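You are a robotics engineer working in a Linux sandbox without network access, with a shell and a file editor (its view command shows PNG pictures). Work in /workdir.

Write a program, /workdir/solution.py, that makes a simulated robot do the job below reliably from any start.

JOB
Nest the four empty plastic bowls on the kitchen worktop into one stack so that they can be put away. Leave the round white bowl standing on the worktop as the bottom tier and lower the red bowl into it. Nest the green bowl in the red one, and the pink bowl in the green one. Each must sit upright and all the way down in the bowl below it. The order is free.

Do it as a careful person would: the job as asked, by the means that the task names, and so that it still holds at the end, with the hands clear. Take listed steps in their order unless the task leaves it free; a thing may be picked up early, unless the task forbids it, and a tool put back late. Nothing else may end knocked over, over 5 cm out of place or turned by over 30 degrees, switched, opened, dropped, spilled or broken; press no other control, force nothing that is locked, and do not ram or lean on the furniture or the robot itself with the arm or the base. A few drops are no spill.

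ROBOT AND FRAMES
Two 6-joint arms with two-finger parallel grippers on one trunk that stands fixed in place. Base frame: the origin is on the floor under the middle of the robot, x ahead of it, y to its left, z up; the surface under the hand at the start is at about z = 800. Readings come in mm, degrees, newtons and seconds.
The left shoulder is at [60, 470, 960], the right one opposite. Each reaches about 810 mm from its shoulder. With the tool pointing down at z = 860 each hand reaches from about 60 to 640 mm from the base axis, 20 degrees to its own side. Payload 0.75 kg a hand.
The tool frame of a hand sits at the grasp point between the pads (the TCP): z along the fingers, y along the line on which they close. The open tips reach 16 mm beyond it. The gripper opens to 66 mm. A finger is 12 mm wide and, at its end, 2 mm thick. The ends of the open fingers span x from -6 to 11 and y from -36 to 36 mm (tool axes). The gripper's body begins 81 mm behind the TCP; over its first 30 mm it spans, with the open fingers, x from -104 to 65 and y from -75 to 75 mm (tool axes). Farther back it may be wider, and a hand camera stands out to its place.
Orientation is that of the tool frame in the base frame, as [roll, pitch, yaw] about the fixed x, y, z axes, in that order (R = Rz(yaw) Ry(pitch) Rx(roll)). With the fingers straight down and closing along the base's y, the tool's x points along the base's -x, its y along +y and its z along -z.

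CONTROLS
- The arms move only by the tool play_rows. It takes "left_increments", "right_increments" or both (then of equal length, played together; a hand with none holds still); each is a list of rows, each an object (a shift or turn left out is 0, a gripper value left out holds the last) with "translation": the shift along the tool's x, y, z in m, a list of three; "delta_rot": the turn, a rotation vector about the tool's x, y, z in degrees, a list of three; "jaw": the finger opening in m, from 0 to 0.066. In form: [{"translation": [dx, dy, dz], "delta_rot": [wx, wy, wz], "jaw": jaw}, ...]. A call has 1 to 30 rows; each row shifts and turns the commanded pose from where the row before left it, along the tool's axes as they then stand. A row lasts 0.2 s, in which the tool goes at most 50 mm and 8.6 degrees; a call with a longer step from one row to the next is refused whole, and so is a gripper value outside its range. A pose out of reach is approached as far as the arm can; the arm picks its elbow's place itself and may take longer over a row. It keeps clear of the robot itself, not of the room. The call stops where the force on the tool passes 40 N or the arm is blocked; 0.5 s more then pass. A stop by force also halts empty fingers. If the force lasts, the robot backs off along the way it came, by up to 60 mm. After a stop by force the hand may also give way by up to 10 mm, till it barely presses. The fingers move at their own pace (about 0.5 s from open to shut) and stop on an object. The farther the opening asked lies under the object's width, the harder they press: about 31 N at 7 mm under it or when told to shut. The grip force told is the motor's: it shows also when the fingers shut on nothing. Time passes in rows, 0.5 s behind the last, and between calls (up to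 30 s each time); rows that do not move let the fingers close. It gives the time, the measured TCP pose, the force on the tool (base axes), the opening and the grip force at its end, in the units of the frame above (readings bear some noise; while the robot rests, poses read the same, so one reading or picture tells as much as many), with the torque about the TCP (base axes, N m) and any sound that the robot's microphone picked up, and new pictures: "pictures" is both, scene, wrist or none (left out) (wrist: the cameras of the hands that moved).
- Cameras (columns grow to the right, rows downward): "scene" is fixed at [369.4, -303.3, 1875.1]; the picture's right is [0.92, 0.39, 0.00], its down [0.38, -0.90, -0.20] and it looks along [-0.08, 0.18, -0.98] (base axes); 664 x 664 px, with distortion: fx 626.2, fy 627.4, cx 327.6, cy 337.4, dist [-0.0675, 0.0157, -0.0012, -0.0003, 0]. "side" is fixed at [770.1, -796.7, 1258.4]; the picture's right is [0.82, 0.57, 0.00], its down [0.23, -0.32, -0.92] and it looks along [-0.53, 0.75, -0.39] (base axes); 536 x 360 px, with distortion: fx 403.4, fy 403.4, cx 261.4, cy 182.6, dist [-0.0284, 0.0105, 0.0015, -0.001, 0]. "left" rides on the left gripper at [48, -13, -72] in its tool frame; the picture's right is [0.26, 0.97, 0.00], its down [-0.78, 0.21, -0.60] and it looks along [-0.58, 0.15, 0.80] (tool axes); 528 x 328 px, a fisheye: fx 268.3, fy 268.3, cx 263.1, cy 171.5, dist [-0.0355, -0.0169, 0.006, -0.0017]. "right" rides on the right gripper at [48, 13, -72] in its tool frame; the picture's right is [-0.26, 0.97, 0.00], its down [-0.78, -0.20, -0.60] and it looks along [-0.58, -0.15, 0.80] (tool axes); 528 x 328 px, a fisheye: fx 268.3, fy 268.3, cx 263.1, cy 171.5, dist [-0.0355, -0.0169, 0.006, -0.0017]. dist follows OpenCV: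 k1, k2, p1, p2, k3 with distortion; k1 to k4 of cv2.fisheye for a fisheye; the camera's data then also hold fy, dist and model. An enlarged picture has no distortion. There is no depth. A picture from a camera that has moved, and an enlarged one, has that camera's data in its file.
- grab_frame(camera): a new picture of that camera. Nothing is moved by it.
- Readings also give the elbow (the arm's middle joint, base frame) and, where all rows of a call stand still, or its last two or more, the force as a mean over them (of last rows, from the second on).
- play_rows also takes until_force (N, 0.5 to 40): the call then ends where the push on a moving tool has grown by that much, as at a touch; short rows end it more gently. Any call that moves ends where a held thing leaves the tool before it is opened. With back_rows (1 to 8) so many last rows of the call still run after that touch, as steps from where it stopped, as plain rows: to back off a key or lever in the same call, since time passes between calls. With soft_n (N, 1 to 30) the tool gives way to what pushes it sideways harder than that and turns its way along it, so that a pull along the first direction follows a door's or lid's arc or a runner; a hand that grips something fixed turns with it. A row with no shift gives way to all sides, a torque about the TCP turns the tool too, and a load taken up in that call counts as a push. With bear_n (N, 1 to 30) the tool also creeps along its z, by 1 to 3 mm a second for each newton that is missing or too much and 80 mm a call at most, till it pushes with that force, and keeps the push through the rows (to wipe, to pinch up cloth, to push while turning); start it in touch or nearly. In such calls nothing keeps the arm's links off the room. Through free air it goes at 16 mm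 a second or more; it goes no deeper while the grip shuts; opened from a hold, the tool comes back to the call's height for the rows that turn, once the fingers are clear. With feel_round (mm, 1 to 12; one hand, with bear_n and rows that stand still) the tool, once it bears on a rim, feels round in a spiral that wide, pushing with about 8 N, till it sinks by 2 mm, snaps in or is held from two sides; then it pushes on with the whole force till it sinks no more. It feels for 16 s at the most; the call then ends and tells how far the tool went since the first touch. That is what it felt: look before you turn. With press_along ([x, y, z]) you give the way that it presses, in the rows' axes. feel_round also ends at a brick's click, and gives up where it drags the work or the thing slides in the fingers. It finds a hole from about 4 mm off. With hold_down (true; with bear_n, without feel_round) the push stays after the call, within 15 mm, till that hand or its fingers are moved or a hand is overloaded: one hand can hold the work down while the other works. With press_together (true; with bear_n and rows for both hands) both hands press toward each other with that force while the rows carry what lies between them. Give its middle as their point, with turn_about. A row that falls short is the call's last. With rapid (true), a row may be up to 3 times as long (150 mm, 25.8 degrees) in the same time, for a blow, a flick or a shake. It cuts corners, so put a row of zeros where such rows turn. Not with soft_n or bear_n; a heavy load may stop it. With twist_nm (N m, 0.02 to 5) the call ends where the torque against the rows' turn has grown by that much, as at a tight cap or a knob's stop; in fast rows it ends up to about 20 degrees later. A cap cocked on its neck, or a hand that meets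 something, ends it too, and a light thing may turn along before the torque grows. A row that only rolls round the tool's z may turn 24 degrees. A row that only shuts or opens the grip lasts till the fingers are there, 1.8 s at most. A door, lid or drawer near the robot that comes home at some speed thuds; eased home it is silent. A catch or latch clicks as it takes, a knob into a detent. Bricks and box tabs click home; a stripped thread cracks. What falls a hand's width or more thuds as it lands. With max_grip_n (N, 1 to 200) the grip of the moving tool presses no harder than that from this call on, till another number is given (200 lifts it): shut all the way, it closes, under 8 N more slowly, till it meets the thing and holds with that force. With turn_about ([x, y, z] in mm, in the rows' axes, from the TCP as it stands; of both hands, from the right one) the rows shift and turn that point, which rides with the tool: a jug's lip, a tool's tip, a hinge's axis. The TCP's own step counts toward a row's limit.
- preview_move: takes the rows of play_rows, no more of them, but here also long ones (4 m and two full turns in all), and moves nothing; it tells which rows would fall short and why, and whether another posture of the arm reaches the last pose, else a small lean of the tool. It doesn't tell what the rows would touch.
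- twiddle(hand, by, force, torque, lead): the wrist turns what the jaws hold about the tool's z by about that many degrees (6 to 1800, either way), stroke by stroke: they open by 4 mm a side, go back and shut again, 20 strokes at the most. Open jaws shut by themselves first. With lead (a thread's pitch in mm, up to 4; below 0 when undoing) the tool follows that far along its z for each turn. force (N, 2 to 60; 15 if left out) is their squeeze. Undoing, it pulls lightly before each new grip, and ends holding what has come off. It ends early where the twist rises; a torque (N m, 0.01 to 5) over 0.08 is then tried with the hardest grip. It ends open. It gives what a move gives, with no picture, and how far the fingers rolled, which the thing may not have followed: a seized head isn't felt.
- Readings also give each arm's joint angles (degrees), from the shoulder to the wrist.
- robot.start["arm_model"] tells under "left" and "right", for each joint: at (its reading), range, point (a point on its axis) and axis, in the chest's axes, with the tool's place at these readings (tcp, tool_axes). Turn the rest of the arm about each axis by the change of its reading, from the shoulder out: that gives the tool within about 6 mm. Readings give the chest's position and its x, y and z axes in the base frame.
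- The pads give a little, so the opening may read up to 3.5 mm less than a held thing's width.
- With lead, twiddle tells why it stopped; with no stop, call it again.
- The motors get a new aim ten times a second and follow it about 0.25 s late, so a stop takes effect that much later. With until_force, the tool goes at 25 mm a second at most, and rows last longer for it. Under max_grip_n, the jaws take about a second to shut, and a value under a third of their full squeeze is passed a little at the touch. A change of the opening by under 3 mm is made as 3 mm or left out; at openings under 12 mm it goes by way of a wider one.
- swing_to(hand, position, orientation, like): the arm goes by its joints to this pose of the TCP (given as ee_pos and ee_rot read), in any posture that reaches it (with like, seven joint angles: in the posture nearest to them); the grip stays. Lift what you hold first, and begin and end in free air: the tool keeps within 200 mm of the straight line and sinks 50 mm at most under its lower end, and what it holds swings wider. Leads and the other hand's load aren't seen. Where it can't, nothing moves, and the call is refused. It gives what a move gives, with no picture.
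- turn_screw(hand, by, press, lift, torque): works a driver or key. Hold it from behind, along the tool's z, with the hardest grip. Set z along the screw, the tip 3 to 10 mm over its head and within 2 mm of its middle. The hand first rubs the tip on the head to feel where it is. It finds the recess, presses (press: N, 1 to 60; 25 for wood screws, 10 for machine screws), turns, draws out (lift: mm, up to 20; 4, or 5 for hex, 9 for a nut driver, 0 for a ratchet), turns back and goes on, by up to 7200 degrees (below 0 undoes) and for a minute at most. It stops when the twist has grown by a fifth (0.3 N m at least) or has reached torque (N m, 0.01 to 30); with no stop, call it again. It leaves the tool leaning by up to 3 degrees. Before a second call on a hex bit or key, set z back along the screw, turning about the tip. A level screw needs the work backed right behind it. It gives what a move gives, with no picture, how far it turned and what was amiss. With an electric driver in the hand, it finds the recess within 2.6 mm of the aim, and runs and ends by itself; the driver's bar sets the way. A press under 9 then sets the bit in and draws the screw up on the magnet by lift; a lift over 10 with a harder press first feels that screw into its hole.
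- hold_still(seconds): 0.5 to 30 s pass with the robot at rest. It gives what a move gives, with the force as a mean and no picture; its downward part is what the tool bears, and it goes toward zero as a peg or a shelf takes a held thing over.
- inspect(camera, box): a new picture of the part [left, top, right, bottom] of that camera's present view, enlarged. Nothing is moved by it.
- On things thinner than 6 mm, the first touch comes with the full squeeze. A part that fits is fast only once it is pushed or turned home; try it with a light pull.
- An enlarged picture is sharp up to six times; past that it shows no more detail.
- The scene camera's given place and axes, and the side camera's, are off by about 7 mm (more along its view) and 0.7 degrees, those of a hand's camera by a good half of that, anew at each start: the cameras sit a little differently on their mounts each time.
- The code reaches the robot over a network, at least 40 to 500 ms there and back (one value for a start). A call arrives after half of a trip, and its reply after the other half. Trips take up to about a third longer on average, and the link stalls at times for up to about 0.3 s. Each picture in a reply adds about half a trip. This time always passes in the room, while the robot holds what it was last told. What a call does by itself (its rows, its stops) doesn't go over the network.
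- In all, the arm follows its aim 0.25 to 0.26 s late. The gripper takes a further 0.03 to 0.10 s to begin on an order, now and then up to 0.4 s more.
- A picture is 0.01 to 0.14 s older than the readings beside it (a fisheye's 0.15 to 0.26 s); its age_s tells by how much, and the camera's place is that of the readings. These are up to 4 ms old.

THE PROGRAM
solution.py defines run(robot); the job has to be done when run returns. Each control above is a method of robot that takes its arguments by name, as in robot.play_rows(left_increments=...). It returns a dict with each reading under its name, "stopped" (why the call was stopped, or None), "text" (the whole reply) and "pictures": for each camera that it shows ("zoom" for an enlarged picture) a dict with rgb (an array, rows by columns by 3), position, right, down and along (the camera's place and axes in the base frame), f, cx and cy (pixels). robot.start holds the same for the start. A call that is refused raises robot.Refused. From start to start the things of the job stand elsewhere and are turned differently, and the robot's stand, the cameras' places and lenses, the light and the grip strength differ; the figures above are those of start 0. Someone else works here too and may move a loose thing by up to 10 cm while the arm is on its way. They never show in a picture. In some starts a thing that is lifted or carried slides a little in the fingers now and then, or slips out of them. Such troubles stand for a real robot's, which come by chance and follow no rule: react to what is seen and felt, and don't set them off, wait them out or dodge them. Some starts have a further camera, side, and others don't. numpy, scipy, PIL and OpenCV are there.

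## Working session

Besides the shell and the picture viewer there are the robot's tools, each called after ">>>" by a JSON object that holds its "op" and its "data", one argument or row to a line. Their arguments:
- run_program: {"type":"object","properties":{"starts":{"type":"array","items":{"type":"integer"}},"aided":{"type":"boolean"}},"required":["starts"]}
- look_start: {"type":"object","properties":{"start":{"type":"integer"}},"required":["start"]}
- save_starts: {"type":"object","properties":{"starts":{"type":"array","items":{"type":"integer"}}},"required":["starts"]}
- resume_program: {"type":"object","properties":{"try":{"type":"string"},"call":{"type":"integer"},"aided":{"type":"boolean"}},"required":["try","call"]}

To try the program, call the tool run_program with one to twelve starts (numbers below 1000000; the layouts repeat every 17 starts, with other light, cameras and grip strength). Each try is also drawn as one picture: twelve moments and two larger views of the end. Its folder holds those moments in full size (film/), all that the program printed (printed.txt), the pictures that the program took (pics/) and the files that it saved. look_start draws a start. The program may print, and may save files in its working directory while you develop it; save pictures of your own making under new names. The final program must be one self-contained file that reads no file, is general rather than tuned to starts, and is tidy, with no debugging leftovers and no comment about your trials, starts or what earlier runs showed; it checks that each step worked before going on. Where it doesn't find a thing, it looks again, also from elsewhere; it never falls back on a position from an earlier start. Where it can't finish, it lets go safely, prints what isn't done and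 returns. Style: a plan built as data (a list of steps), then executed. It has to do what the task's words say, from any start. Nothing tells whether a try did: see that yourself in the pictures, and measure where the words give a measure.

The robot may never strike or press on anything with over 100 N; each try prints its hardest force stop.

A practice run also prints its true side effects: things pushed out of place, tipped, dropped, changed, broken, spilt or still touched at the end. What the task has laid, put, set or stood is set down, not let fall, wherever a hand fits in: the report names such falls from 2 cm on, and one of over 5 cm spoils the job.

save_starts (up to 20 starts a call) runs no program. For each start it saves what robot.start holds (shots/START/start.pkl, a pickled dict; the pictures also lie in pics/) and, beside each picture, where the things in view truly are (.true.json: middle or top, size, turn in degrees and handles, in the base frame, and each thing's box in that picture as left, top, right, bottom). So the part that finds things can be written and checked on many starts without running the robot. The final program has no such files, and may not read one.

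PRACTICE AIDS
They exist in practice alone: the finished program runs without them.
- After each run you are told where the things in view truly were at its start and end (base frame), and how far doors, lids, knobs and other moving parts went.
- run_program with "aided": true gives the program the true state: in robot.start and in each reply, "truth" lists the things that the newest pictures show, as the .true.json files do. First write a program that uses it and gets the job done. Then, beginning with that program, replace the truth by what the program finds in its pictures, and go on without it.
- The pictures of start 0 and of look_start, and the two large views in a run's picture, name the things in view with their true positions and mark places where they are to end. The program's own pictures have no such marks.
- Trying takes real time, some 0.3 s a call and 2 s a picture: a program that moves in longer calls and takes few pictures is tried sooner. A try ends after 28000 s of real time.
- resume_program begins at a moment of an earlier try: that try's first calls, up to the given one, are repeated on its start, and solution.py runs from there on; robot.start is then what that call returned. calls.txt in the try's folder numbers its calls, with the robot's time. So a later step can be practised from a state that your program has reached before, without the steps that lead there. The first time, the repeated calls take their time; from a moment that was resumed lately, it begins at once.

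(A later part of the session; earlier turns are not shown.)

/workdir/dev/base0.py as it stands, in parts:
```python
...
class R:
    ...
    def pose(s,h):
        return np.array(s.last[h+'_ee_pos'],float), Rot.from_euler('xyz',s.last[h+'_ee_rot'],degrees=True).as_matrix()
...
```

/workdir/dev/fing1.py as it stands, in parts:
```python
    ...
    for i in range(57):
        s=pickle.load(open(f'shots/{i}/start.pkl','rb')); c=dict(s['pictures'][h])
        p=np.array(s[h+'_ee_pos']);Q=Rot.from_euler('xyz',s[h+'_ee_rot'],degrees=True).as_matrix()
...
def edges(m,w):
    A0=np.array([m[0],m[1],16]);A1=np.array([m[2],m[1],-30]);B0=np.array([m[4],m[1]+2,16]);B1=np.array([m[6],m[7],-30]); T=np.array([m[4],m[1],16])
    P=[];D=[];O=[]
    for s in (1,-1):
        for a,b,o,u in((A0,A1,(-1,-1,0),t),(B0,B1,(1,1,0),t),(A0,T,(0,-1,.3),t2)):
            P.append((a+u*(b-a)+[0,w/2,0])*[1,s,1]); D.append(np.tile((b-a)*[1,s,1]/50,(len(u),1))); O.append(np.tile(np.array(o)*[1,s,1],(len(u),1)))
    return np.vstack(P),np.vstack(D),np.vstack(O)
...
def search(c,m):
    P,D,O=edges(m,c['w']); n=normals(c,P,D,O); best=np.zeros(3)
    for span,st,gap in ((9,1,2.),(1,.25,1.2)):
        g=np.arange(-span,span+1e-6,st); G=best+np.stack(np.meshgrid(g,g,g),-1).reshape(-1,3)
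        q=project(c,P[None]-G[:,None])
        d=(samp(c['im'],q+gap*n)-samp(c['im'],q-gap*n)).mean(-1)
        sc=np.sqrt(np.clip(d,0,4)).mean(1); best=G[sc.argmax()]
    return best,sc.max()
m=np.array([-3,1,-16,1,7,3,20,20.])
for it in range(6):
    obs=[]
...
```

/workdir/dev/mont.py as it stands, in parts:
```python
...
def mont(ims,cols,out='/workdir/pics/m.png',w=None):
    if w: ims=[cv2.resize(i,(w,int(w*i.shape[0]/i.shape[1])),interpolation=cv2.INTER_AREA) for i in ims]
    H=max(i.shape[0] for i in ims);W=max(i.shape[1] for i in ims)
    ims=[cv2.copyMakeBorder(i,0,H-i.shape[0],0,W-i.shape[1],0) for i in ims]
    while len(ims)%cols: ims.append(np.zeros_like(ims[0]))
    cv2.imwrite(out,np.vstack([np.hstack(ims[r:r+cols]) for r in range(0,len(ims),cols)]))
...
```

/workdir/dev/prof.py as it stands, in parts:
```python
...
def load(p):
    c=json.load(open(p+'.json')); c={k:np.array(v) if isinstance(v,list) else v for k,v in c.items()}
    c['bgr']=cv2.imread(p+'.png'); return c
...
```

View /workdir/pics/m.png

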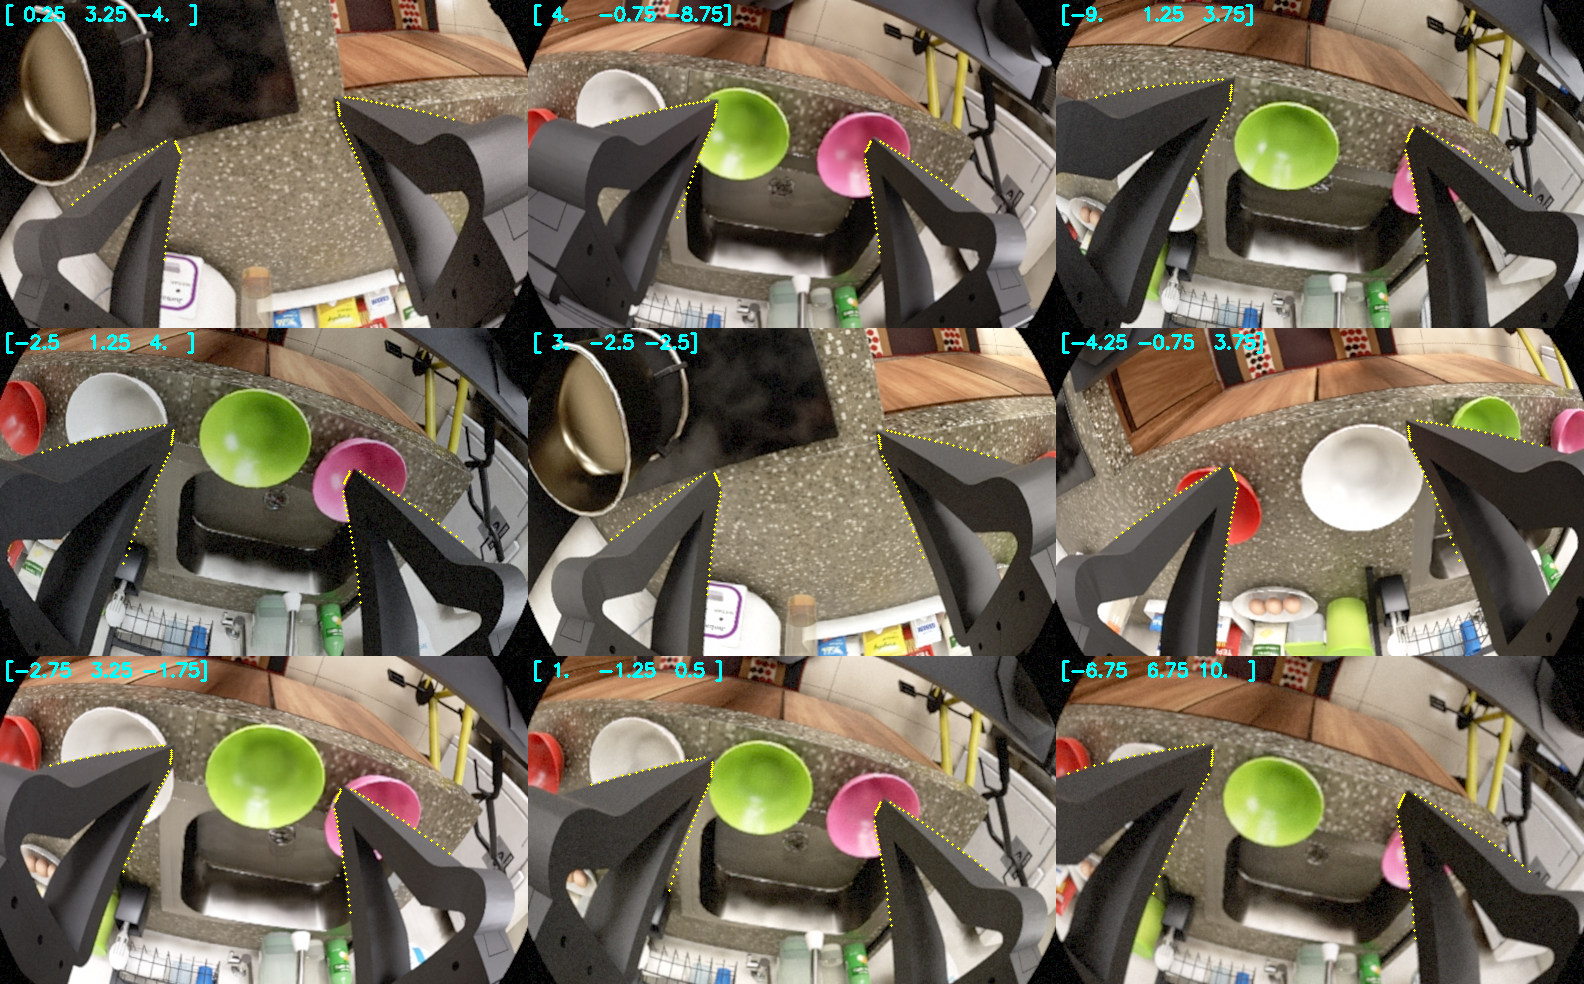

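```bash
cd /workdir; sed -i 's/A1=np.array(\[m\[2\],m\[1\],-30\])/A1=np.array([m[2],m[3],-20])/; s/B1=np.array(\[m\[6\],m\[7\],-30\])/B1=np.array([m[6],m[7],-20])/; s/B0=np.array(\[m\[4\],m\[1\]+2,16\])/B0=np.array([m[4],m[5],16])/; s/m=np.array(\[-3,1,-16,1,7,3,20,20.\])/m=np.array([-.7,.2,-8.1,.2,8.7,2.2,16.5,15.9])/; s/((9,1,2.),(1,.25,1.2))/((13.5,1.5,2.5),(1.5,.25,1.2))/; s/range(6)/range(5)/; s/if it<3/if it<1/' dev/fing1.py; time python3 dev/fing1.py
```

```text
[array([ 48.36, -12.77, -72.75]), array([ 48.25,  12.75, -71.96])]
[ -1.21   0.26 -13.42   3.34   5.94   9.94  16.27  16.83] [-0.01 -0.16 -0.27] [3.88 2.67 4.36] 0.3546383634907705 [1.   1.14 1.37]
[ -1.13   0.18 -14.12   3.71   7.68   4.97  15.87  17.75] [ 0.01 -0.17 -0.3 ] [4.01 2.69 4.5 ] 0.3008539423785711 [1.04 1.24 1.42]
[ -1.03   0.17 -14.03   3.7    8.21   3.7   15.95  17.68] [-0.04 -0.15 -0.03] [3.91 2.67 4.37] 0.29194741074138947 [1.04 1.24 1.45]
[ -1.01   0.13 -13.99   3.65   8.18   3.82  16.01  17.51] [-0.04 -0.13  0.02] [3.89 2.68 4.33] 0.29465111412031086 [1.04 1.23 1.45]
[ -0.99   0.12 -13.92   3.62   8.21   3.77  16.05  17.4 ] [ 0.01 -0.18 -0.06] [3.99 2.66 4.55] 0.30310292599120675 [1.04 1.22 1.45]
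real	0m49.320s
user	0m54.125s
sys	0m3.069s
```

```bash
cd /workdir; mkdir -p src; cat > src/a_head.py <<'EOF'
"""Nest the red, green and pink bowls in the white one.

Each bowl is pinched by its wall, carried level, lowered into the stack and let go just above its
seat. The overhead camera tells roughly where the bowls are. The last centimetres are steered by the
hand's own camera, which measures the bowls relative to the fingers, so that the errors of the arm's
readings cancel. Units are mm and degrees; a bowl's place is the middle of its rim.
"""
from collections import namedtuple

import cv2
import numpy as np
from scipy.spatial.transform import Rotation

Bowl = namedtuple("Bowl", "name radius height seat")  # seat: its rim over the worktop when nested
WHITE = Bowl("white", 85.0, 71.0, 71.0)
RED = Bowl("red", 75.0, 59.0, 64.5)
GREEN = Bowl("green", 70.0, 56.0, 65.5)
PINK = Bowl("pink", 72.0, 61.0, 78.0)
BOWLS = (WHITE, RED, GREEN, PINK)  # from the bottom tier up
PROFILE = ((1.0, 0.0), (0.79, 0.56), (0.42, 1.0))  # (share of the radius, share of the height below the rim)

WORKTOP = 800.0
UP = np.array([0.0, 0.0, 1.0])
HANDS = ("left", "right")

Pose = namedtuple("Pose", "at axes")
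Rim = namedtuple("Rim", "at normal")
Fit = namedtuple("Fit", "at normal share spread")  # share: of the whole outline that was confirmed


def unit(v):
    return v / np.linalg.norm(v, axis=-1, keepdims=True)


def flat(v):
    return np.array([v[0], v[1], 0.0])


def turn(rotvec):
    return Rotation.from_rotvec(rotvec, degrees=True).as_matrix()


def angle(a, b):
    return np.degrees(np.arctan2(np.linalg.norm(np.cross(a, b)), a @ b))


def ramp(x, zero, one):
    return np.clip((x - zero) / (one - zero), 0.0, 1.0)


def across(normal):
    """Two unit vectors at right angles to the normal and to each other."""
    first = unit(np.cross(normal, np.eye(3)[np.abs(normal).argmin()]))
    return first, np.cross(normal, first)


EOF
cat > src/b_vision.py <<'EOF'
# ---------------------------------------------------------------- seeing

def sample(image, pixels):
    pixels = np.asarray(pixels, np.float32)
    return cv2.remap(image, pixels[..., 0], pixels[..., 1], cv2.INTER_LINEAR)


class View:
    """A picture with its camera's pose, and the pixels that can be trusted to show the room."""

    def __init__(self, picture, pose=None):
        self.picture = picture
        self.pose = pose or Pose(np.array(picture["position"], float),
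                                 np.column_stack([picture["right"], picture["down"], picture["along"]]))
        self.rgb = picture["rgb"].astype(np.float32) / 255
        self.clear = np.zeros(self.rgb.shape[:2], np.float32)
        self.clear[1:-1, 1:-1] = 1
        self.hsv = cv2.cvtColor(cv2.GaussianBlur(self.rgb, (0, 0), 0.7), cv2.COLOR_RGB2HSV)

    def project(self, points):
        picture = self.picture
        x, y, z = np.moveaxis((points - self.pose.at) @ self.pose.axes, -1, 0)
        k = picture.get("dist")
        if picture.get("model") == "fisheye":
            r = np.hypot(x, y) + 1e-9
            t = np.minimum(np.arctan2(r, z), 1.5)
            scale = t * (1 + k[0] * t ** 2 + k[1] * t ** 4 + k[2] * t ** 6 + k[3] * t ** 8) / r
            u, v = x * scale, y * scale
        else:
            u, v = x / np.maximum(z, 1.0), y / np.maximum(z, 1.0)
            if k is not None:
                r2 = np.minimum(u * u + v * v, 2.0)
                radial = 1 + k[0] * r2 + k[1] * r2 ** 2 + k[4] * r2 ** 3
                u, v = (u * radial + 2 * k[2] * u * v + k[3] * (r2 + 2 * u * u),
                        v * radial + 2 * k[3] * u * v + k[2] * (r2 + 2 * v * v))
        return np.stack([picture["cx"] + picture["f"] * u,
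                         picture["cy"] + picture.get("fy", picture["f"]) * v], -1)

    def hide(self, points, margin):
        """Leave out the pixels behind the convex body through these points."""
        hull = cv2.convexHull(np.round(self.project(points)).astype(np.int32))
        cv2.fillPoly(self.clear, [hull], 0)
        cv2.polylines(self.clear, [hull], True, 0, 2 * margin)

    def likeness(self, bowl):
        """How well each pixel matches the bowl's colour, from 0 to 1."""
        hue, saturation, value = np.moveaxis(self.hsv, -1, 0)
        hue = (hue + 180) % 360 - 180
        if bowl is WHITE:
            match = ramp(value * (1 - saturation), 0.12, 0.6) * ramp(saturation, 0.6, 0.4)
        else:
            hues, saturations = {"red": ((-7, -2, 8, 13), (0.4, 0.7)),
                                 "green": ((52, 66, 105, 125), (0.35, 0.6)),
                                 "pink": ((-55, -40, -6, -1), (0.15, 0.4))}[bowl.name]
            match = (ramp(hue, hues[0], hues[1]) * ramp(hue, hues[3], hues[2])
                     * ramp(saturation, *saturations) * ramp(value, 0.08, 0.2))
        return match.astype(np.float32)


def circle(rim, radius, count):
    a = np.linspace(0, 2 * np.pi, count, endpoint=False)[:, None]
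    first, second = across(rim.normal)
    return rim.at + radius * (np.cos(a) * first + np.sin(a) * second)


def outline(view, bowl, rim, count=120):
    """Points on the bowl's silhouette, their outward directions in the picture, and which lie on the rim."""
    rings = np.vstack([circle(Rim(rim.at - rim.normal * down * bowl.height, rim.normal), share * bowl.radius, 96)
                       for share, down in PROFILE])
    toward = unit(rim.at - view.pose.at)
    rays = rings - view.pose.at
    depth = np.maximum(rays @ toward, 1.0)
    plane = rays @ np.column_stack(across(toward)) / depth[:, None]
    hull = cv2.convexHull((1000 * plane).astype(np.float32), returnPoints=False).ravel()
    hull = np.append(hull, hull[0])
    way = np.append(0, np.cumsum(np.linalg.norm(np.diff(unit(rays[hull]), axis=0), axis=1)))
    stops = np.linspace(0, way[-1], count, endpoint=False)
    points = np.column_stack([np.interp(stops, way, rings[hull, i]) for i in range(3)])
    pixels = view.project(points)
    outward = unit((np.roll(pixels, 1, 0) - np.roll(pixels, -1, 0))[:, ::-1] * [1, -1] + 1e-9)
    outward *= np.sign(((pixels - view.project(rim.at)) * outward).sum())
    return points, outward, (rim.at - points) @ rim.normal < 1.0


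def find_edges(view, likeness, pixels, outward, reach):
    """For each pixel, how far outward the bowl's colour ends, and whether such an edge is there."""
    steps = np.arange(-reach - 4, reach + 4.1, 0.5)
    lines = pixels[:, None] + steps[:, None] * outward[:, None]
    match, colour = sample(likeness, lines), sample(view.rgb, lines)
    kernel = np.array([[1.0] * 7 + [0] * 3 + [-1.0] * 7], np.float32) / 7
    drop = cv2.filter2D(match, -1, kernel)[:, 8:-8]
    drop *= cv2.erode(sample(view.clear, lines), np.ones((1, 13)))[:, 8:-8] > 0.99
    best = (drop * (1 - 0.3 * np.abs(steps[8:-8]) / reach)).argmax(1)
    rows = np.arange(len(pixels))
    window = colour[rows[:, None], best[:, None] + np.arange(17)]
    change = window[:, :4].mean(1) - window[:, -4:].mean(1)
    slope = np.maximum(-np.diff(np.einsum("nkc,nc->nk", window, change), axis=1), 0)[:, 2:-2]
    slope = np.maximum(slope - 0.4 * slope.max(1, keepdims=True), 0) + 1e-9
    shift = slope @ (np.arange(12) - 5.5) * 0.5 / slope.sum(1)
    return steps[best + 8] + shift, drop[rows, best] > 0.22


def fit_bowl(view, bowl, guess, lean, rise=None, reach=14):
    """Fit the bowl's silhouette to the picture.

    The guess's normal is believed to within lean degrees and, if rise is given, its height to within
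    so many mm. Returns None if too little of the outline is found.
    """
    likeness = view.likeness(bowl)
    at, normal = guess.at, guess.normal
    for width in (reach, reach, reach / 2, reach / 2, 5, 4, 3, 3):
        points, outward, on_rim = outline(view, bowl, Rim(at, normal))
        pixels = view.project(points)
        offsets, found = find_edges(view, likeness, pixels, outward, max(round(width), 3))
        if found.sum() < 12:
            return None
        axes = across(normal)
        motions = list(np.eye(3)) + [np.radians(np.cross(axis, points - at)) for axis in axes]
        slopes = np.column_stack([((view.project(points + m) - pixels) * outward).sum(1) for m in motions])
        beliefs = [np.r_[0, 0, 0, [np.cross(axis, normal) @ e for axis in axes]] / lean for e in across(guess.normal)]
        misses = [-np.degrees(normal @ e) / lean for e in across(guess.normal)]
        looseness = np.array([50.0, 50.0, rise or 50.0])
        beliefs = np.vstack([beliefs, np.eye(3, 5) / looseness[:, None]])
        misses = np.r_[misses, (guess.at - at) / looseness]
        step = np.zeros(5)
        for scale in np.geomspace(width, max(width / 6, 0.8), 6):
            weights = found * np.where(on_rim, 0.5, 0.1) / (1 + ((offsets - slopes @ step) / scale) ** 2) ** 2
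            information = slopes.T @ (weights[:, None] * slopes) + beliefs.T @ beliefs
            step = np.linalg.solve(information, slopes.T @ (weights * offsets) + beliefs.T @ misses)
        at = at + step[:3]
        normal = turn(step[3] * axes[0] + step[4] * axes[1]) @ normal
    confirmed = found & (np.abs(offsets - slopes @ step) < np.where(on_rim, 1.5, 3.0))
    return Fit(at, normal, confirmed.mean(), np.sqrt(np.diag(np.linalg.inv(information))))


def search(view, bowl, rim, span, count=3):
    """The places within span of the rim's, at its height, where a disc of the bowl's colour and size shows."""
    cell = 3.0
    reach = np.arange(-span - 1.3 * bowl.radius, span + 1.3 * bowl.radius, cell)
    first, second = across(rim.normal)
    grid = rim.at + reach[:, None, None] * first + reach[None, :, None] * second
    pixels = view.project(grid)
    clear = sample(view.clear, pixels)
    match = sample(view.likeness(bowl), pixels) * clear
    half = int(1.3 * bowl.radius / cell)
    distance = np.hypot(*np.mgrid[-half:half + 1, -half:half + 1]) * cell / bowl.radius

    def mean_in(inner, outer):
        ring = ((distance > inner) & (distance < outer)).astype(np.float32)
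        ring /= ring.sum()
        seen = cv2.filter2D(clear, -1, ring, borderType=cv2.BORDER_CONSTANT)
        return cv2.filter2D(match, -1, ring, borderType=cv2.BORDER_CONSTANT) / (seen + 0.05), seen

    (inside, seen), (outside, _) = mean_in(0.84, 0.98), mean_in(1.04, 1.2)
    score = (inside - outside) * ramp(seen, 0.1, 0.3) * (np.linalg.norm(grid - rim.at, axis=-1) <= span)
    places = []
    while len(places) < count and score.max() > 0.12:
        at = grid[np.unravel_index(score.argmax(), score.shape)]
        places.append(Rim(at, rim.normal))
        score[np.linalg.norm(grid - at, axis=-1) < 0.6 * bowl.radius] = 0
    return places


def finger_body(opening):
    """Convex pieces that enclose the two fingers, in the tool frame."""
    sections = ((17, -2, 9, 4), (-32, -19, 19, 23), (-36, -22, 25, 28), (-70, -26, 25, 28))  # z, x from, x to, thickness
    corners = [np.array([(x, y, z) for x in (low, high) for y in (0, thick)]) for z, low, high, thick in sections]
    share = np.linspace(0, 1, 6)[:, None, None]
    return [((a + share * (b - a)).reshape(-1, 3) + [0, opening / 2, 0]) * [1, side, 1]
            for a, b in zip(corners, corners[1:]) for side in (1, -1)]


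def mount_error(shots):
    """How far a hand camera sits from its stated place, from the outline of the open fingers.

    shots holds pairs of a view, posed in the tool frame, and the fingers' opening in it.
    """
    edges = (((-1.0, 0.1, 16), (-13.9, 3.6, -20), (-1, -1, 0), 20),  # from, to, outward, samples
             ((8.2, 3.8, 16), (16.0, 17.4, -20), (1, 1, 0), 20),
             ((-0.2, 0.1, 16), (7.4, 0.1, 16), (0, -1, 0.3), 8))
    error = np.zeros(3)
    for span, cell, gap in ((15, 1.5, 2.5), (1.5, 0.25, 1.2)):
        line = np.arange(-span, span + cell / 2, cell)
        trials = error + np.stack(np.meshgrid(line, line, line), -1).reshape(-1, 3)
        score = 0
        for view, opening in shots:
            shade = np.sqrt(255 * cv2.GaussianBlur(view.rgb, (0, 0), 0.8) + 4).mean(-1)
            for side in ([1, 1, 1], [1, -1, 1]):
                for start, end, away, count in edges:
                    points = (np.linspace(start, end, count + 2)[1:-1] + [0, opening / 2, 0]) * side
                    pixels = view.project(points)
                    normal = unit(np.gradient(pixels, axis=0)[:, ::-1] * [1, -1])
                    normal *= np.sign(((view.project(points + np.multiply(away, side)) - pixels) * normal).sum())
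                    pixels = view.project(points - trials[:, None])
                    step = sample(shade, pixels + gap * normal) - sample(shade, pixels - gap * normal)
                    score = score + np.sqrt(np.clip(step, 0, 4)).sum(1)
        error = trials[np.argmax(score)]
    return error


EOF
cat > dev/vis.py <<'EOF'
import pickle, json, sys, time
sys.path.insert(0,'/workdir/dev'); from mont import mont
exec(open('/workdir/src/a_head.py').read()+open('/workdir/src/b_vision.py').read())
np.set_printoptions(precision=1,suppress=True,linewidth=200)
BY={150:RED,170:WHITE,140:GREEN,144:PINK}
def truths(things):
    out={}
    for t in things:
        if 'bowl' in t['name'] and 'size' in t and int(t['size'][0]) in BY:
            b=BY[int(t['size'][0])]; out[b.name]=(np.array(t['centre'])+UP*b.height/2-(UP*.5 if b.height%2 and t['centre'][2]<837 else 0),t['tilt'],t['yaw'])
    return out
def toolpose(r,h): return Pose(np.array(r[h+'_ee_pos'],float),Rotation.from_euler('xyz',r[h+'_ee_rot'],degrees=True).as_matrix())
def mount_of(r,h):
    t=toolpose(r,h); c=View(r['pictures'][h]).pose
    return Pose((c.at-t.at)@t.axes,t.axes.T@c.axes)
def wrist(r,h,m):
    t=toolpose(r,h); v=View(r['pictures'][h],Pose(t.at+t.axes@m.at,t.axes@m.axes))
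    for p in finger_body(r[h+'_width']): v.hide(t.at+p@t.axes.T,3)
    return v
def draw(v,fits,label='',k=1):
    im=((v.rgb**.7)*255*(0.6+0.4*v.clear[...,None])).astype(np.uint8)[:,:,::-1].copy()
    if k!=1: im=cv2.resize(im,None,fx=k,fy=k)
    for b,f in fits:
        if f is None: continue
        P,o,on=outline(v,b,Rim(f.at,f.normal)); q=v.project(P); off,ok=find_edges(v,v.likeness(b),q,o,3)
        for p,a,g in zip(q,off,ok):
            cv2.circle(im,tuple(np.round((p+.5)*k-.5).astype(int)),1,(255,255,0) if g and abs(a)<1.5 else (255,0,255),-1)
    cv2.putText(im,label,(5,20),0,.6,(0,255,255),2)
    return im
EOF
cat > dev/t_scene.py <<'EOF'
exec(open('/workdir/dev/vis.py').read())
rows=[];bad=[]
for i in range(57):
    s=pickle.load(open(f'shots/{i}/start.pkl','rb')); v=View(s['pictures']['scene'])
    T=truths(json.load(open(f'shots/{i}/pics/000_scene.true.json'))['things'])
    line=f'{i:2d} '
    for b in BOWLS:
        t0=time.time()
        pl=search(v,b,Rim(np.array([450,0,WORKTOP+b.height]),UP),650,4)
        fs=[fit_bowl(v,b,p,1,2,reach=6) for p in pl]; fs=[f for f in fs if f]
        e=[np.linalg.norm((f.at-T[b.name][0])[:2]) for f in fs]
        good=[f for f,x in zip(fs,e) if x<45]; other=[f for f,x in zip(fs,e) if x>=45]
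        line+=f"| {b.name[0]} "+(f"{good[0].share:.2f} {good[0].at-T[b.name][0]}" if good else 'MISS')
        if other:
            o=max(other,key=lambda f:f.share)
            if o.share>.35: line+=f" o{o.share:.2f}{o.at[:2].round().astype(int)}"
    print(line)
print(time.time()-t0)
EOF
python3 dev/t_scene.py
```

```text
 0 | w 0.62 [-10.6   4.1  -0.5]| r 0.77 [-11.9   5.6  -1.2]| g 0.78 [-10.2   3.8  -0.4]| p 0.73 [-9.8  2.9 -0. ]
 1 | w 0.83 [ 3.2  1.  -1.4]| r 0.86 [ 3.6  3.  -1.3]| g 0.86 [ 2.6 -0.7 -0.3]| p 0.73 [ 1.8 -2.  -0.1]
 2 | w 1.00 [13.2 19.8 -0.1]| r 0.89 [12.1 20.4 -1.1]| g 1.00 [14.9 21.1 -0.5]| p 0.98 [16.5 23.6  0.3]
 3 | w 1.00 [-6.7 -9.2  2. ]| r 0.94 [ -7.1 -11.9   0.8]| g 0.97 [-7.4 -7.8  0.7]| p 0.97 [-6.6 -7.   0.2]
 4 | w 1.00 [11.9 13.2 -0.4]| r 0.82 [10.3 13.8 -0.9]| g 0.81 [13.6 13.3 -0.2]| p 0.98 [17.8 13.1 -0.3]
 5 | w 0.62 [-25.1  17.    0.3]| r 0.88 [-25.5  16.5  -0.7]| g 0.97 [-25.6  18.2   0. ]| p 0.98 [-25.2  19.6  -0.1]
 6 | w 0.81 [ 2.3 -9.1  1. ]| r 0.98 [  2.8 -10.8   0.1]| g 0.97 [ 2.2 -8.7  0.1]| p 0.88 [ 2.5 -8.4 -0.5]
 7 | w 0.93 [ 8.1 -0.8 -0.3]| r 0.85 [7.4 0.4 0. ]| g 0.78 [ 8.7 -1.2 -0.2]| p 0.88 [ 9.3 -2.5 -0.8]
 8 | w 0.93 [-2.2 16.8 -0.7]| r 0.96 [-1.2 18.5 -0.9]| g 0.81 [-3.7 16.3 -0.2]| p 0.52 [-5.2 15.9  0.2]
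 9 | w 1.00 [  1.  -18.    0.8]| r 1.00 [  2.6 -19.7   0.1]| g 1.00 [  0.9 -17.3  -0.1]| p 0.97 [  0.5 -17.1  -0.3]
10 | w 1.00 [-5.4  6.6 -1.4]| r 0.90 [-5.9  7.3 -1.5]| g 0.96 [-5.9  5.5 -0.5]| p 0.79 [-5.9  4.7  0. ]
11 | w 0.88 [-2.2 -9.1  0. ]| r 0.87 [-1.9 -9.9  0.1]| g 0.87 [-2.3 -8.6 -0.2]| p 1.00 [-2.  -8.4 -0.9]
12 | w 1.00 [ 2.9 -6.7  0.2] o0.42[1026  206]| r 0.93 [ 1.1 -7.   0.6] o0.36[ 225 -361]| g 0.96 [ 3.5 -6.2  0.5] o0.46[ 995 -238]| p 0.95 [ 4.9 -5.   0.3]
13 | w 0.87 [  0.1 -13.1  -2.4]| r 0.88 [  0.8 -11.5  -2. ]| g 0.84 [ -0.5 -15.2  -1.7]| p 0.94 [ -0.7 -19.3  -1.7]
14 | w 0.86 [-8.1  2.1 -2.2]| r 0.80 [-8.1  4.9 -1.9]| g 0.82 [-8.8  0.6 -1. ]| p 0.63 [-9.8 -1.6 -0.4]
15 | w 0.59 [ 0.7 -9.7 -0.2]| r 0.94 [ 3.  -7.8 -0.6]| g 0.92 [ -1.3 -10.3  -0.4]| p 0.89 [ -3.9 -12.1  -0.5]
16 | w 0.87 [-0.9 -6.6 -0.7]| r 0.79 [-3.7 -6.2 -0.9]| g 0.95 [ 1.6 -8.3 -0.5]| p 0.84 [ 3.9 -9.5 -0.3]
17 | w 1.00 [ 1.8 16.  -0.7]| r 0.46 [ 0.9 18.3 -0.2]| g 0.62 [ 1.8 16.1 -0.3]| p 0.90 [ 2.  15.8 -0. ]
18 | w 0.81 [-13.3   3.3  -1.7]| r 0.75 [-15.8   7.   -1.3]| g 0.83 [-12.5   2.2  -1.2]| p 0.57 [-11.6   0.3  -0.4]
19 | w 0.86 [-1.5 -6.1 -1.7]| r 0.63 [-2.8 -4.7 -0.6]| g 0.77 [-1.6 -7.9 -0.6]| p 0.80 [ -1.  -10.   -0.5]
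20 | w 1.00 [ 6.1 -2.7  0.2]| r 1.00 [ 4.4 -3.8 -0.3]| g 0.97 [ 6.5 -1.6 -0.1]| p 0.94 [ 8.  -1.1 -0.2]
21 | w 0.88 [  9.7 -25.1   1.8]| r 0.93 [  7.7 -27.5   1.6]| g 0.92 [ 11.2 -23.1   0.7]| p 1.00 [ 11.7 -21.4   1.2]
22 | w 0.99 [ 0.7 -4.4 -0.9]| r 0.93 [ 1.7 -4.5 -0.2]| g 0.92 [-0.7 -5.1 -0.6]| p 0.79 [-1.7 -6.2 -0.6]
23 | w 0.93 [ -6.  -12.4   0.7]| r 0.97 [ -6.4 -14.4   0.2]| g 0.80 [ -5.6 -12.1  -0.2]| p 0.84 [ -5.3 -12.2  -0.2]
24 | w 1.00 [11.1 -2.7  0.1]| r 0.74 [10.5 -2.6  0.3]| g 0.74 [11.5 -2.9 -0.1]| p 0.98 [12.1 -3.6 -0.1]
25 | w 1.00 [11.3 11.2  0.8]| r 1.00 [ 9.2  9.2 -0.1]| g 0.90 [13.8 12.5 -0.2]| p 0.98 [16.2 14.3  0.2]
26 | w 0.84 [4.6 9.8 0. ]| r 0.91 [ 2.6 10.2 -0.5] o0.38[ 301 -359]| g 0.94 [ 5.5 10.1  0.2] o0.36[ 927 -220]| p 0.77 [ 6.9 10.9 -0. ]
27 | w 1.00 [1.2 3.1 1. ]| r 0.95 [0.5 2.2 0.8]| g 0.95 [1.  4.2 0.4]| p 0.99 [ 2.2  5.4 -0.3]
28 | w 0.59 [ 9.6 13.3 -0.7]| r 0.82 [11.1 16.3 -1.6]| g 0.82 [ 8.3 12.8 -0.8]| p 0.86 [ 8.6 12.3 -1. ]
29 | w 1.00 [ -2.2 -10.4  -2.6]| r 0.94 [ 0.3 -7.7 -1.6]| g 0.82 [ -5.8 -13.2  -1.4]| p 0.78 [ -9.6 -17.5  -1.2]
30 | w 1.00 [-2.6 23.5  0.7]| r 0.89 [-2.2 24.  -0.3]| g 0.97 [-3.2 24.3  0.6]| p 1.00 [-3.1 26.2  0. ]
31 | w 0.86 [-11.    0.3   1.4]| r 0.88 [-10.4  -0.5   0. ]| g 0.94 [-11.4   1.    0.7]| p 0.83 [-11.4   2.3   0.1]
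32 | w 0.88 [ -9.1 -22.1   1.1]| r 0.99 [ -9.7 -24.9   0.2]| g 0.99 [ -8.2 -21.3   0.2]| p 0.94 [ -6.6 -21.3   0.1]
33 | w 0.89 [12.9  5.6 -0.4]| r 0.93 [13.2  6.  -0.7]| g 0.97 [12.4  5.7 -0.1]| p 0.78 [12.7  6.8 -0.5]
34 | w 0.88 [-0.8  1.  -0.5]| r 0.50 [-2.6  2.1  0.1]| g 0.82 [ 0.1  1.1 -0.5]| p 0.84 [ 0.9  1.3 -0.4]
35 | w 0.89 [-1.1 -1.4 -0.5]| r 0.87 [-1.5 -1.4 -0.6]| g 0.77 [-0.8 -1.4 -0.3]| p 0.97 [ 0.1 -1.7 -0.6]
36 | w 1.00 [-10.8  -5.3   1. ]| r 0.90 [-12.   -6.5   0.1]| g 0.98 [-9.6 -5.   0.7]| p 0.90 [-7.5 -5.3 -0.1]
37 | w 1.00 [-1.2 17.2 -0.8]| r 0.80 [-2.6 19.2 -0.8]| g 0.88 [ 0.2 17.2 -0.4]| p 0.87 [ 1.5 16.8 -0. ]
38 | w 1.00 [1.7 1.7 0. ]| r 0.96 [0.4 2.9 0.4] o0.37[ 262 -157]| g 0.80 [2.2 1.7 0.3] o0.39[ 998 -270]| p 0.94 [3.1 1.1 0. ]
39 | w 1.00 [ 16.4 -11.   -1.7]| r 0.72 [16.4 -8.9 -0.2]| g 0.82 [ 15.  -12.5  -1.4] o0.39[ 879 -239]| p 0.92 [ 14.3 -14.8  -1.7]
40 | w 0.63 [ 0.2 14.8  0. ]| r 0.97 [ 3.  13.9 -0.6]| g 0.81 [-2.2 16.   0. ]| p 1.00 [-4.9 18.3 -0. ]
41 | w 0.86 [-8.2  2.1 -0. ]| r 0.90 [-10.7   2.   -0.1]| g 0.85 [-6.6  1.8  0.2] o0.38[ 926 -226]| p 0.80 [-4.4  1.8  0. ]
42 | w 0.87 [-10.1   7.    1.4]| r 0.93 [-9.6  6.8 -0.1]| g 0.98 [-10.3   7.7   0.1]| p 0.97 [-10.5   8.4   0.3]
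43 | w 0.93 [ 9.3 10.2 -1. ]| r 0.89 [10.  11.6 -0.7]| g 0.82 [ 7.8  9.9 -0.3]| p 0.84 [ 7.   9.7 -0.3]
44 | w 1.00 [ 8.9  5.3 -1.8]| r 0.84 [12.7  8.3 -0.8]| g 0.88 [ 5.1  4.1 -1.4]| p 0.93 [ 1.7  2.6 -1.3]
45 | w 0.87 [-11.7  -5.3  -2.4]| r 0.64 [-12.6  -3.1  -0.5]| g 0.34 [-12.   -8.1  -0.2]| p 0.75 [-10.4  -9.4  -2. ]
46 | w 1.00 [-0.5  3.5 -1.7]| r 0.95 [-1.9  4.7 -0.9]| g 0.94 [ 0.1  2.8 -0.8]| p 0.83 [ 0.8  1.5 -0.3]
47 | w 0.79 [-5.8  5.2 -1.5]| r 0.83 [-5.1  6.2 -2.5]| g 0.91 [-7.1  3.4 -1. ]| p 0.74 [-8.6  1.2 -0.3]
48 | w 0.89 [ 0.7  2.2 -0.8]| r 0.85 [-1.1  3.1 -1.3]| g 0.82 [ 1.7  0.9 -0.3]| p 0.84 [ 2.7 -0.4 -0.3]
49 | w 0.91 [ 1.3 -8.7 -0.2] o0.36[ 722 -443]| r 0.97 [-0.2 -7.4 -0.2]| g 0.56 [ 1.9 -8.3 -0.1]| p 0.95 [ 3.6 -8.7 -0.3]
50 | w 0.96 [  2.4 -22.   -1.2]| r 0.87 [  4.  -21.3  -0.5]| g 0.95 [  0.7 -23.2  -1. ]| p 0.85 [ -0.5 -24.9  -0.7]
51 | w 0.82 [-2.  -6.4 -1.7]| r 0.75 [-1.9 -3.5 -0.9]| g 0.76 [-2.7 -7.5 -0.9]| p 0.81 [-3.  -9.  -0.8]
52 | w 0.84 [-17.3  -7.8   1.9]| r 0.74 [-21.2 -10.8   0.7]| g 0.82 [-14.7  -5.3   1.2]| p 1.00 [-11.5  -4.2   0.6]
53 | w 0.83 [13.   1.1  1.2]| r 0.97 [14.9  0.3 -0.3]| g 0.99 [12.4  2.6 -0.4]| p 0.95 [10.8  5.4  0.1]
54 | w 1.00 [ 9.7 -1.7  2.4]| r 0.95 [ 8.2 -2.8  1.1]| g 1.00 [10.6  0.3  0.3]| p 0.97 [11.8  2.2 -0.1]
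55 | w 0.83 [-10.1 -15.7   0.1]| r 0.85 [ -9.9 -16.1   0.6]| g 0.89 [-11.  -16.1  -0.2] o0.36[ 968 -227]| p 0.93 [-12.  -16.6  -0.3]
56 | w 0.97 [2.2 7.4 0.9]| r 0.88 [ 1.   6.3 -0.3]| g 0.96 [3.6 8.  0.6]| p 0.88 [5.3 8.4 0.4]
0.11513805389404297
```

```bash
cd /workdir; ls runs/003_start0; cat > dev/t_wrist.py <<'EOF'
exec(open('/workdir/dev/vis.py').read())
log=pickle.load(open('runs/003_start0/log.pkl','rb')); s=pickle.load(open('shots/0/start.pkl','rb'))
M={}
for h in HANDS:
    m=mount_of(s,h); shots=[(View(s['pictures'][h],m),66)]
    print(h,mount_error(shots))
    for tag,hh,r in log:
        if hh==h and h in r['pictures'] and r[h+'_width']>35:
            sh=(View(r['pictures'][h],m),r[h+'_width']); print(tag,mount_error([sh]),mount_of(r,h).at-m.at); shots.append(sh)
    M[h]=Pose(m.at+mount_error(shots),m.axes)
ims=[]
for tag,h,r in log:
    if h not in r['pictures'] or tag in('away',): continue
    T=truths(r['truth']); v=wrist(r,h,M[h]); t=toolpose(r,h)
    b=RED if h=='right' else GREEN
    fits=[]
    pl=search(v,b,Rim(T[b.name][0],UP),40,1)
    f=fit_bowl(v,b,pl[0],8) if pl else None
    if f:
        fits.append((b,f))
        print(f'{tag:7s}{b.name:6s}',f'{f.share:.2f}','err',f.at-T[b.name][0],'n',np.degrees(f.normal[:2]),'true tilt',T[b.name][1],'sp',f.spread,'tool',(f.at-t.at)@t.axes,np.degrees(f.normal@t.axes)[:2])
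    if tag in('carry2','low','open','out'):
        if f: v.hide(outline(v,b,f)[0],3)
        pl=search(v,WHITE,Rim(T['white'][0],UP),40,1)
        g=fit_bowl(v,WHITE,pl[0],4) if pl else None
        if g:
            fits.append((WHITE,g)); print(f'{tag:7s}white ',f'{g.share:.2f}','err',g.at-T['white'][0],'n',np.degrees(g.normal[:2]),'true tilt',T['white'][1],'sp',g.spread)
    ims.append(draw(wrist(r,h,M[h]),fits,tag))
mont([ims[i] for i in (0,1,4,5,6,8,11,12,15,16,17,21)],3)
EOF
python3 dev/t_wrist.py
```

```text
calls.txt
film
film.png
log.pkl
pics
printed.txt
solution.py
left [-2.8  2.8 -1.5]
hi2 [-5.   5.5  5. ] [-0.3 -1.2 -0.2]
pre3 [-7.8  1.8 15. ] [-0.4 -1.6 -0.4]
down [-2.5  2.8 -2.5] [-0.4 -1.5 -0.3]
right [-0.2  1.5 -2.2]
hi2 [-2.8 -1.2  3. ] [-0.6  0.9 -0.2]
pre3 [-6.  2. 16.] [-0.8  1.2 -0.6]
down [-0.2  1.5 -2.8] [-0.6  1.  -0.3]
hi2    red    0.83 err [ 2.4 -1.9  4.8] n [-1.1 -5.1] true tilt 0 sp [0.4 0.5 0.7 0.4 0.4] tool [  1.8 -68.9 139.4] [  4.1 -21.2]
pre3   red    0.66 err [ 2.4 -9.1  3.9] n [-1.  -4.8] true tilt 0 sp [0.3 0.5 0.5 0.4 0.4] tool [  8.6 -67.2  67.4] [  4.2 -21.1]
down   red    0.66 err [  2.  -11.9   0.1] n [-1.1 -4.6] true tilt 0 sp [0.2 0.6 0.4 0.3 0.4] tool [ 13.4 -71.4  19.7] [  4.1 -19.6]
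shut   red    0.50 err [-0.8 -9.2  3.2] n [-6.5 -2.6] true tilt 4 sp [1.3 0.3 1.  0.4 0.7] tool [  3.3 -63.3  11.8] [  0.2 -16.2]
lift   red    0.51 err [ 0.2 -4.4  3.7] n [ 1.3 -0.6] true tilt 5 sp [1.5 0.3 1.4 0.4 0.8] tool [  3.  -62.7  16.8] [  1.2 -22.4]
carry2 red    0.44 err [18.8  6.7 -2.6] n [ 1.  -3.3] true tilt 4 sp [2.9 1.5 2.4 0.9 0.9] tool [  9.1 -77.5  31.6] [  3.2 -21.5]
carry2 white  0.23 err [ 0.4  2.4 -3.1] n [ 1.1 -0.1] true tilt 0 sp [0.7 1.4 4.4 3.9 2.1]
low    red    0.45 err [19.1  4.8 -1.6] n [ 0.7 -3.8] true tilt 3 sp [2.3 1.2 2.  0.9 0.8] tool [  8.9 -77.3  31.3] [  3.  -21.7]
low    red    0.42 err [18.3  3.  -0.7] n [ 0.9 -3.4] true tilt 3 sp [3.2 1.6 2.5 1.  1. ] tool [  8.1 -75.8  28.7] [  2.9 -22. ]
low    red    0.36 err [62.7 33.4 -9.7] n [ 4.9 -6.8] true tilt 3 sp [5.9 3.5 2.2 1.  1.1] tool [  19.3 -120.7   57.4] [  7.9 -22.9]
open   red    0.47 err [ -0.2 -11.4  -0.8] n [-13.8 -14.1] true tilt 20 sp [1.1 0.8 1.1 0.9 0.5] tool [  1.7 -63.7  -3.3] [-0.4 -3.7]
out    red    0.33 err [-7.8 -6.8 19. ] n [7.7 5.6] true tilt 11 sp [1.5 0.9 2.1 0.7 1.1] tool [ -4.3 -45.9  28.3] [  1.8 -30. ]
out    white  0.41 err [ 2.6 -2.8  6.9] n [ 0.8 -4.4] true tilt 0 sp [0.9 0.8 1.8 1.  0.5]
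hi2    green  0.73 err [ 1.8  8.7 -5.6] n [ 4.8 -0.3] true tilt 0 sp [0.4 1.3 1.5 0.7 0.7] tool [  6.7  52.9 145.4] [ 3.4 26.7]
pre3   green  0.47 err [ 5.2  5.5 -5.9] n [ 3.2 -1.2] true tilt 0 sp [0.4 1.2 0.6 0.6 0.7] tool [ 7.3 60.2 73.5] [ 1.8 26. ]
down   green  0.55 err [ 8.1  7.  -8.9] n [2.4 0.2] true tilt 0 sp [0.4 0.5 0.4 0.4 0.5] tool [11.4 59.4 28.3] [ 1.8 24.1]
shut   green  0.53 err [ 2.6  6.9 -6.7] n [-7.4 -1.6] true tilt 9 sp [1.3 1.1 1.7 0.5 1.1] tool [-6.8 60.  22.1] [-7. 20.]
lift   green  0.53 err [ 1.   4.5 -6.2] n [-5.8 -3.9] true tilt 9 sp [1.3 1.1 1.8 0.5 1.1] tool [-6.9 60.1 22.7] [-6.9 20.1]
carry2 green  0.47 err [ 16.6 -12.6 -14.9] n [-6.1  2.6] true tilt 10 sp [2.3 2.7 2.4 1.  1.1] tool [-3.2 78.8 41.3] [-3.9 18.5]
carry2 white  0.25 err [-0.2  7.8 -9.8] n [ 1.3 -0.7] true tilt 0 sp [0.7 0.9 4.8 3.  2.9]
low    green  0.50 err [ 17.9 -12.4 -14.8] n [-5.9  2.6] true tilt 10 sp [2.4 2.8 2.4 1.  1. ] tool [-2.8 78.5 41. ] [-3.9 18.7]
low    green  0.44 err [ 16.4 -10.7 -15.8] n [-7.3  2.5] true tilt 10 sp [2.7 3.1 2.7 1.1 1.2] tool [-3.3 76.7 40.5] [-4.6 18.1]
low    green  0.47 err [ 19.4 -11.8 -15.9] n [-6.5  3.1] true tilt 10 sp [2.6 3.  2.5 1.  1.1] tool [-2.6 78.9 42.3] [-4. 18.]
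open   green  0.34 err [ 1.8  9.1 -5.2] n [-6.5  2. ] true tilt 9 sp [1.1 1.2 0.4 0.5 1. ] tool [-9.2 55.2 20. ] [-4.4 18.8]
out    green  0.41 err [ 3.5 -0.3 -0.5] n [  3.4 -10.9] true tilt 8 sp [0.7 0.8 1.3 1.1 0.6] tool [-5.7 59.2 45.9] [-2.9 30.9]
out    white  0.24 err [-0.2 14.9 -1.5] n [0.5 1.3] true tilt 0 sp [1.5 0.6 0.5 1.  0.7]
```

View /workdir/pics/m.png

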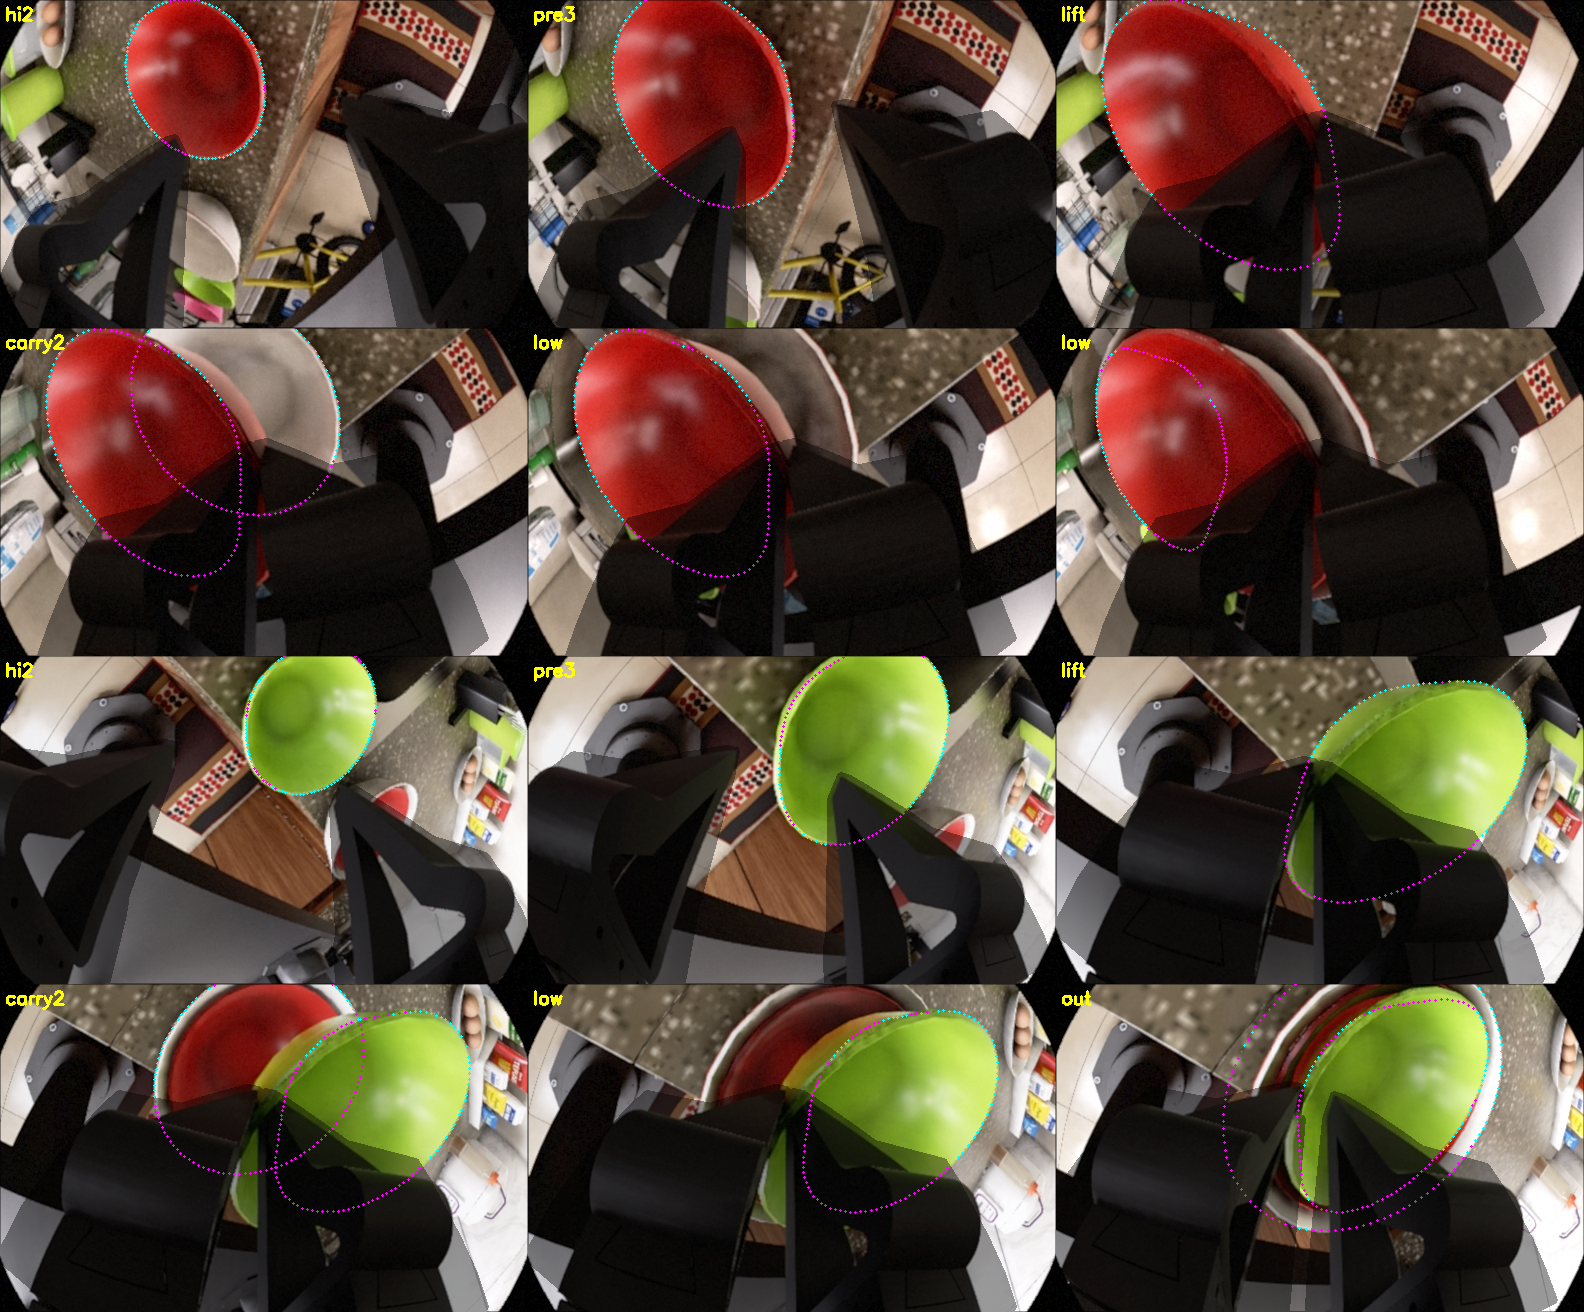

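```bash
cd /workdir; python3 - <<'EOF'
import cv2,numpy as np,sys
sys.path.insert(0,'dev'); from mont import mont
ims=[]
for n,(x,y) in [('024_left',(225,20)),('012_right',(230,10)),('030_left',(165,10)),('034_left',(180,10)),('034_left',(340,40)),('013_right',(200,10))]:
    im=cv2.imread(f'runs/003_start0/pics/{n}.png')[y:y+110,x:x+130]
    ims.append(cv2.resize(im,None,fx=4,fy=4,interpolation=cv2.INTER_NEAREST))
mont(ims,3)
im=cv2.imread('runs/003_start0/pics/024_left.png')[:,:,::-1]
print(im[90,242:258].tolist())
im=cv2.imread('runs/003_start0/pics/012_right.png')[:,:,::-1]
print(im[70,305:328].tolist())
EOF
```

```text
[[48, 47, 22], [57, 55, 30], [60, 58, 31], [63, 63, 30], [90, 95, 48], [149, 162, 92], [195, 214, 122], [214, 237, 128], [214, 240, 119], [212, 239, 113], [209, 237, 110], [191, 221, 97], [152, 186, 66], [99, 136, 24], [74, 113, 5], [70, 111, 5]]
[[69, 49, 39], [67, 44, 35], [64, 41, 32], [62, 40, 32], [60, 37, 30], [51, 28, 24], [46, 27, 22], [79, 62, 56], [141, 126, 118], [192, 177, 168], [216, 197, 187], [214, 194, 183], [208, 182, 170], [184, 148, 137], [127, 88, 79], [69, 34, 27], [44, 21, 14], [38, 26, 15], [37, 28, 16], [39, 28, 18], [39, 29, 19], [37, 28, 19], [40, 30, 18]]
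```

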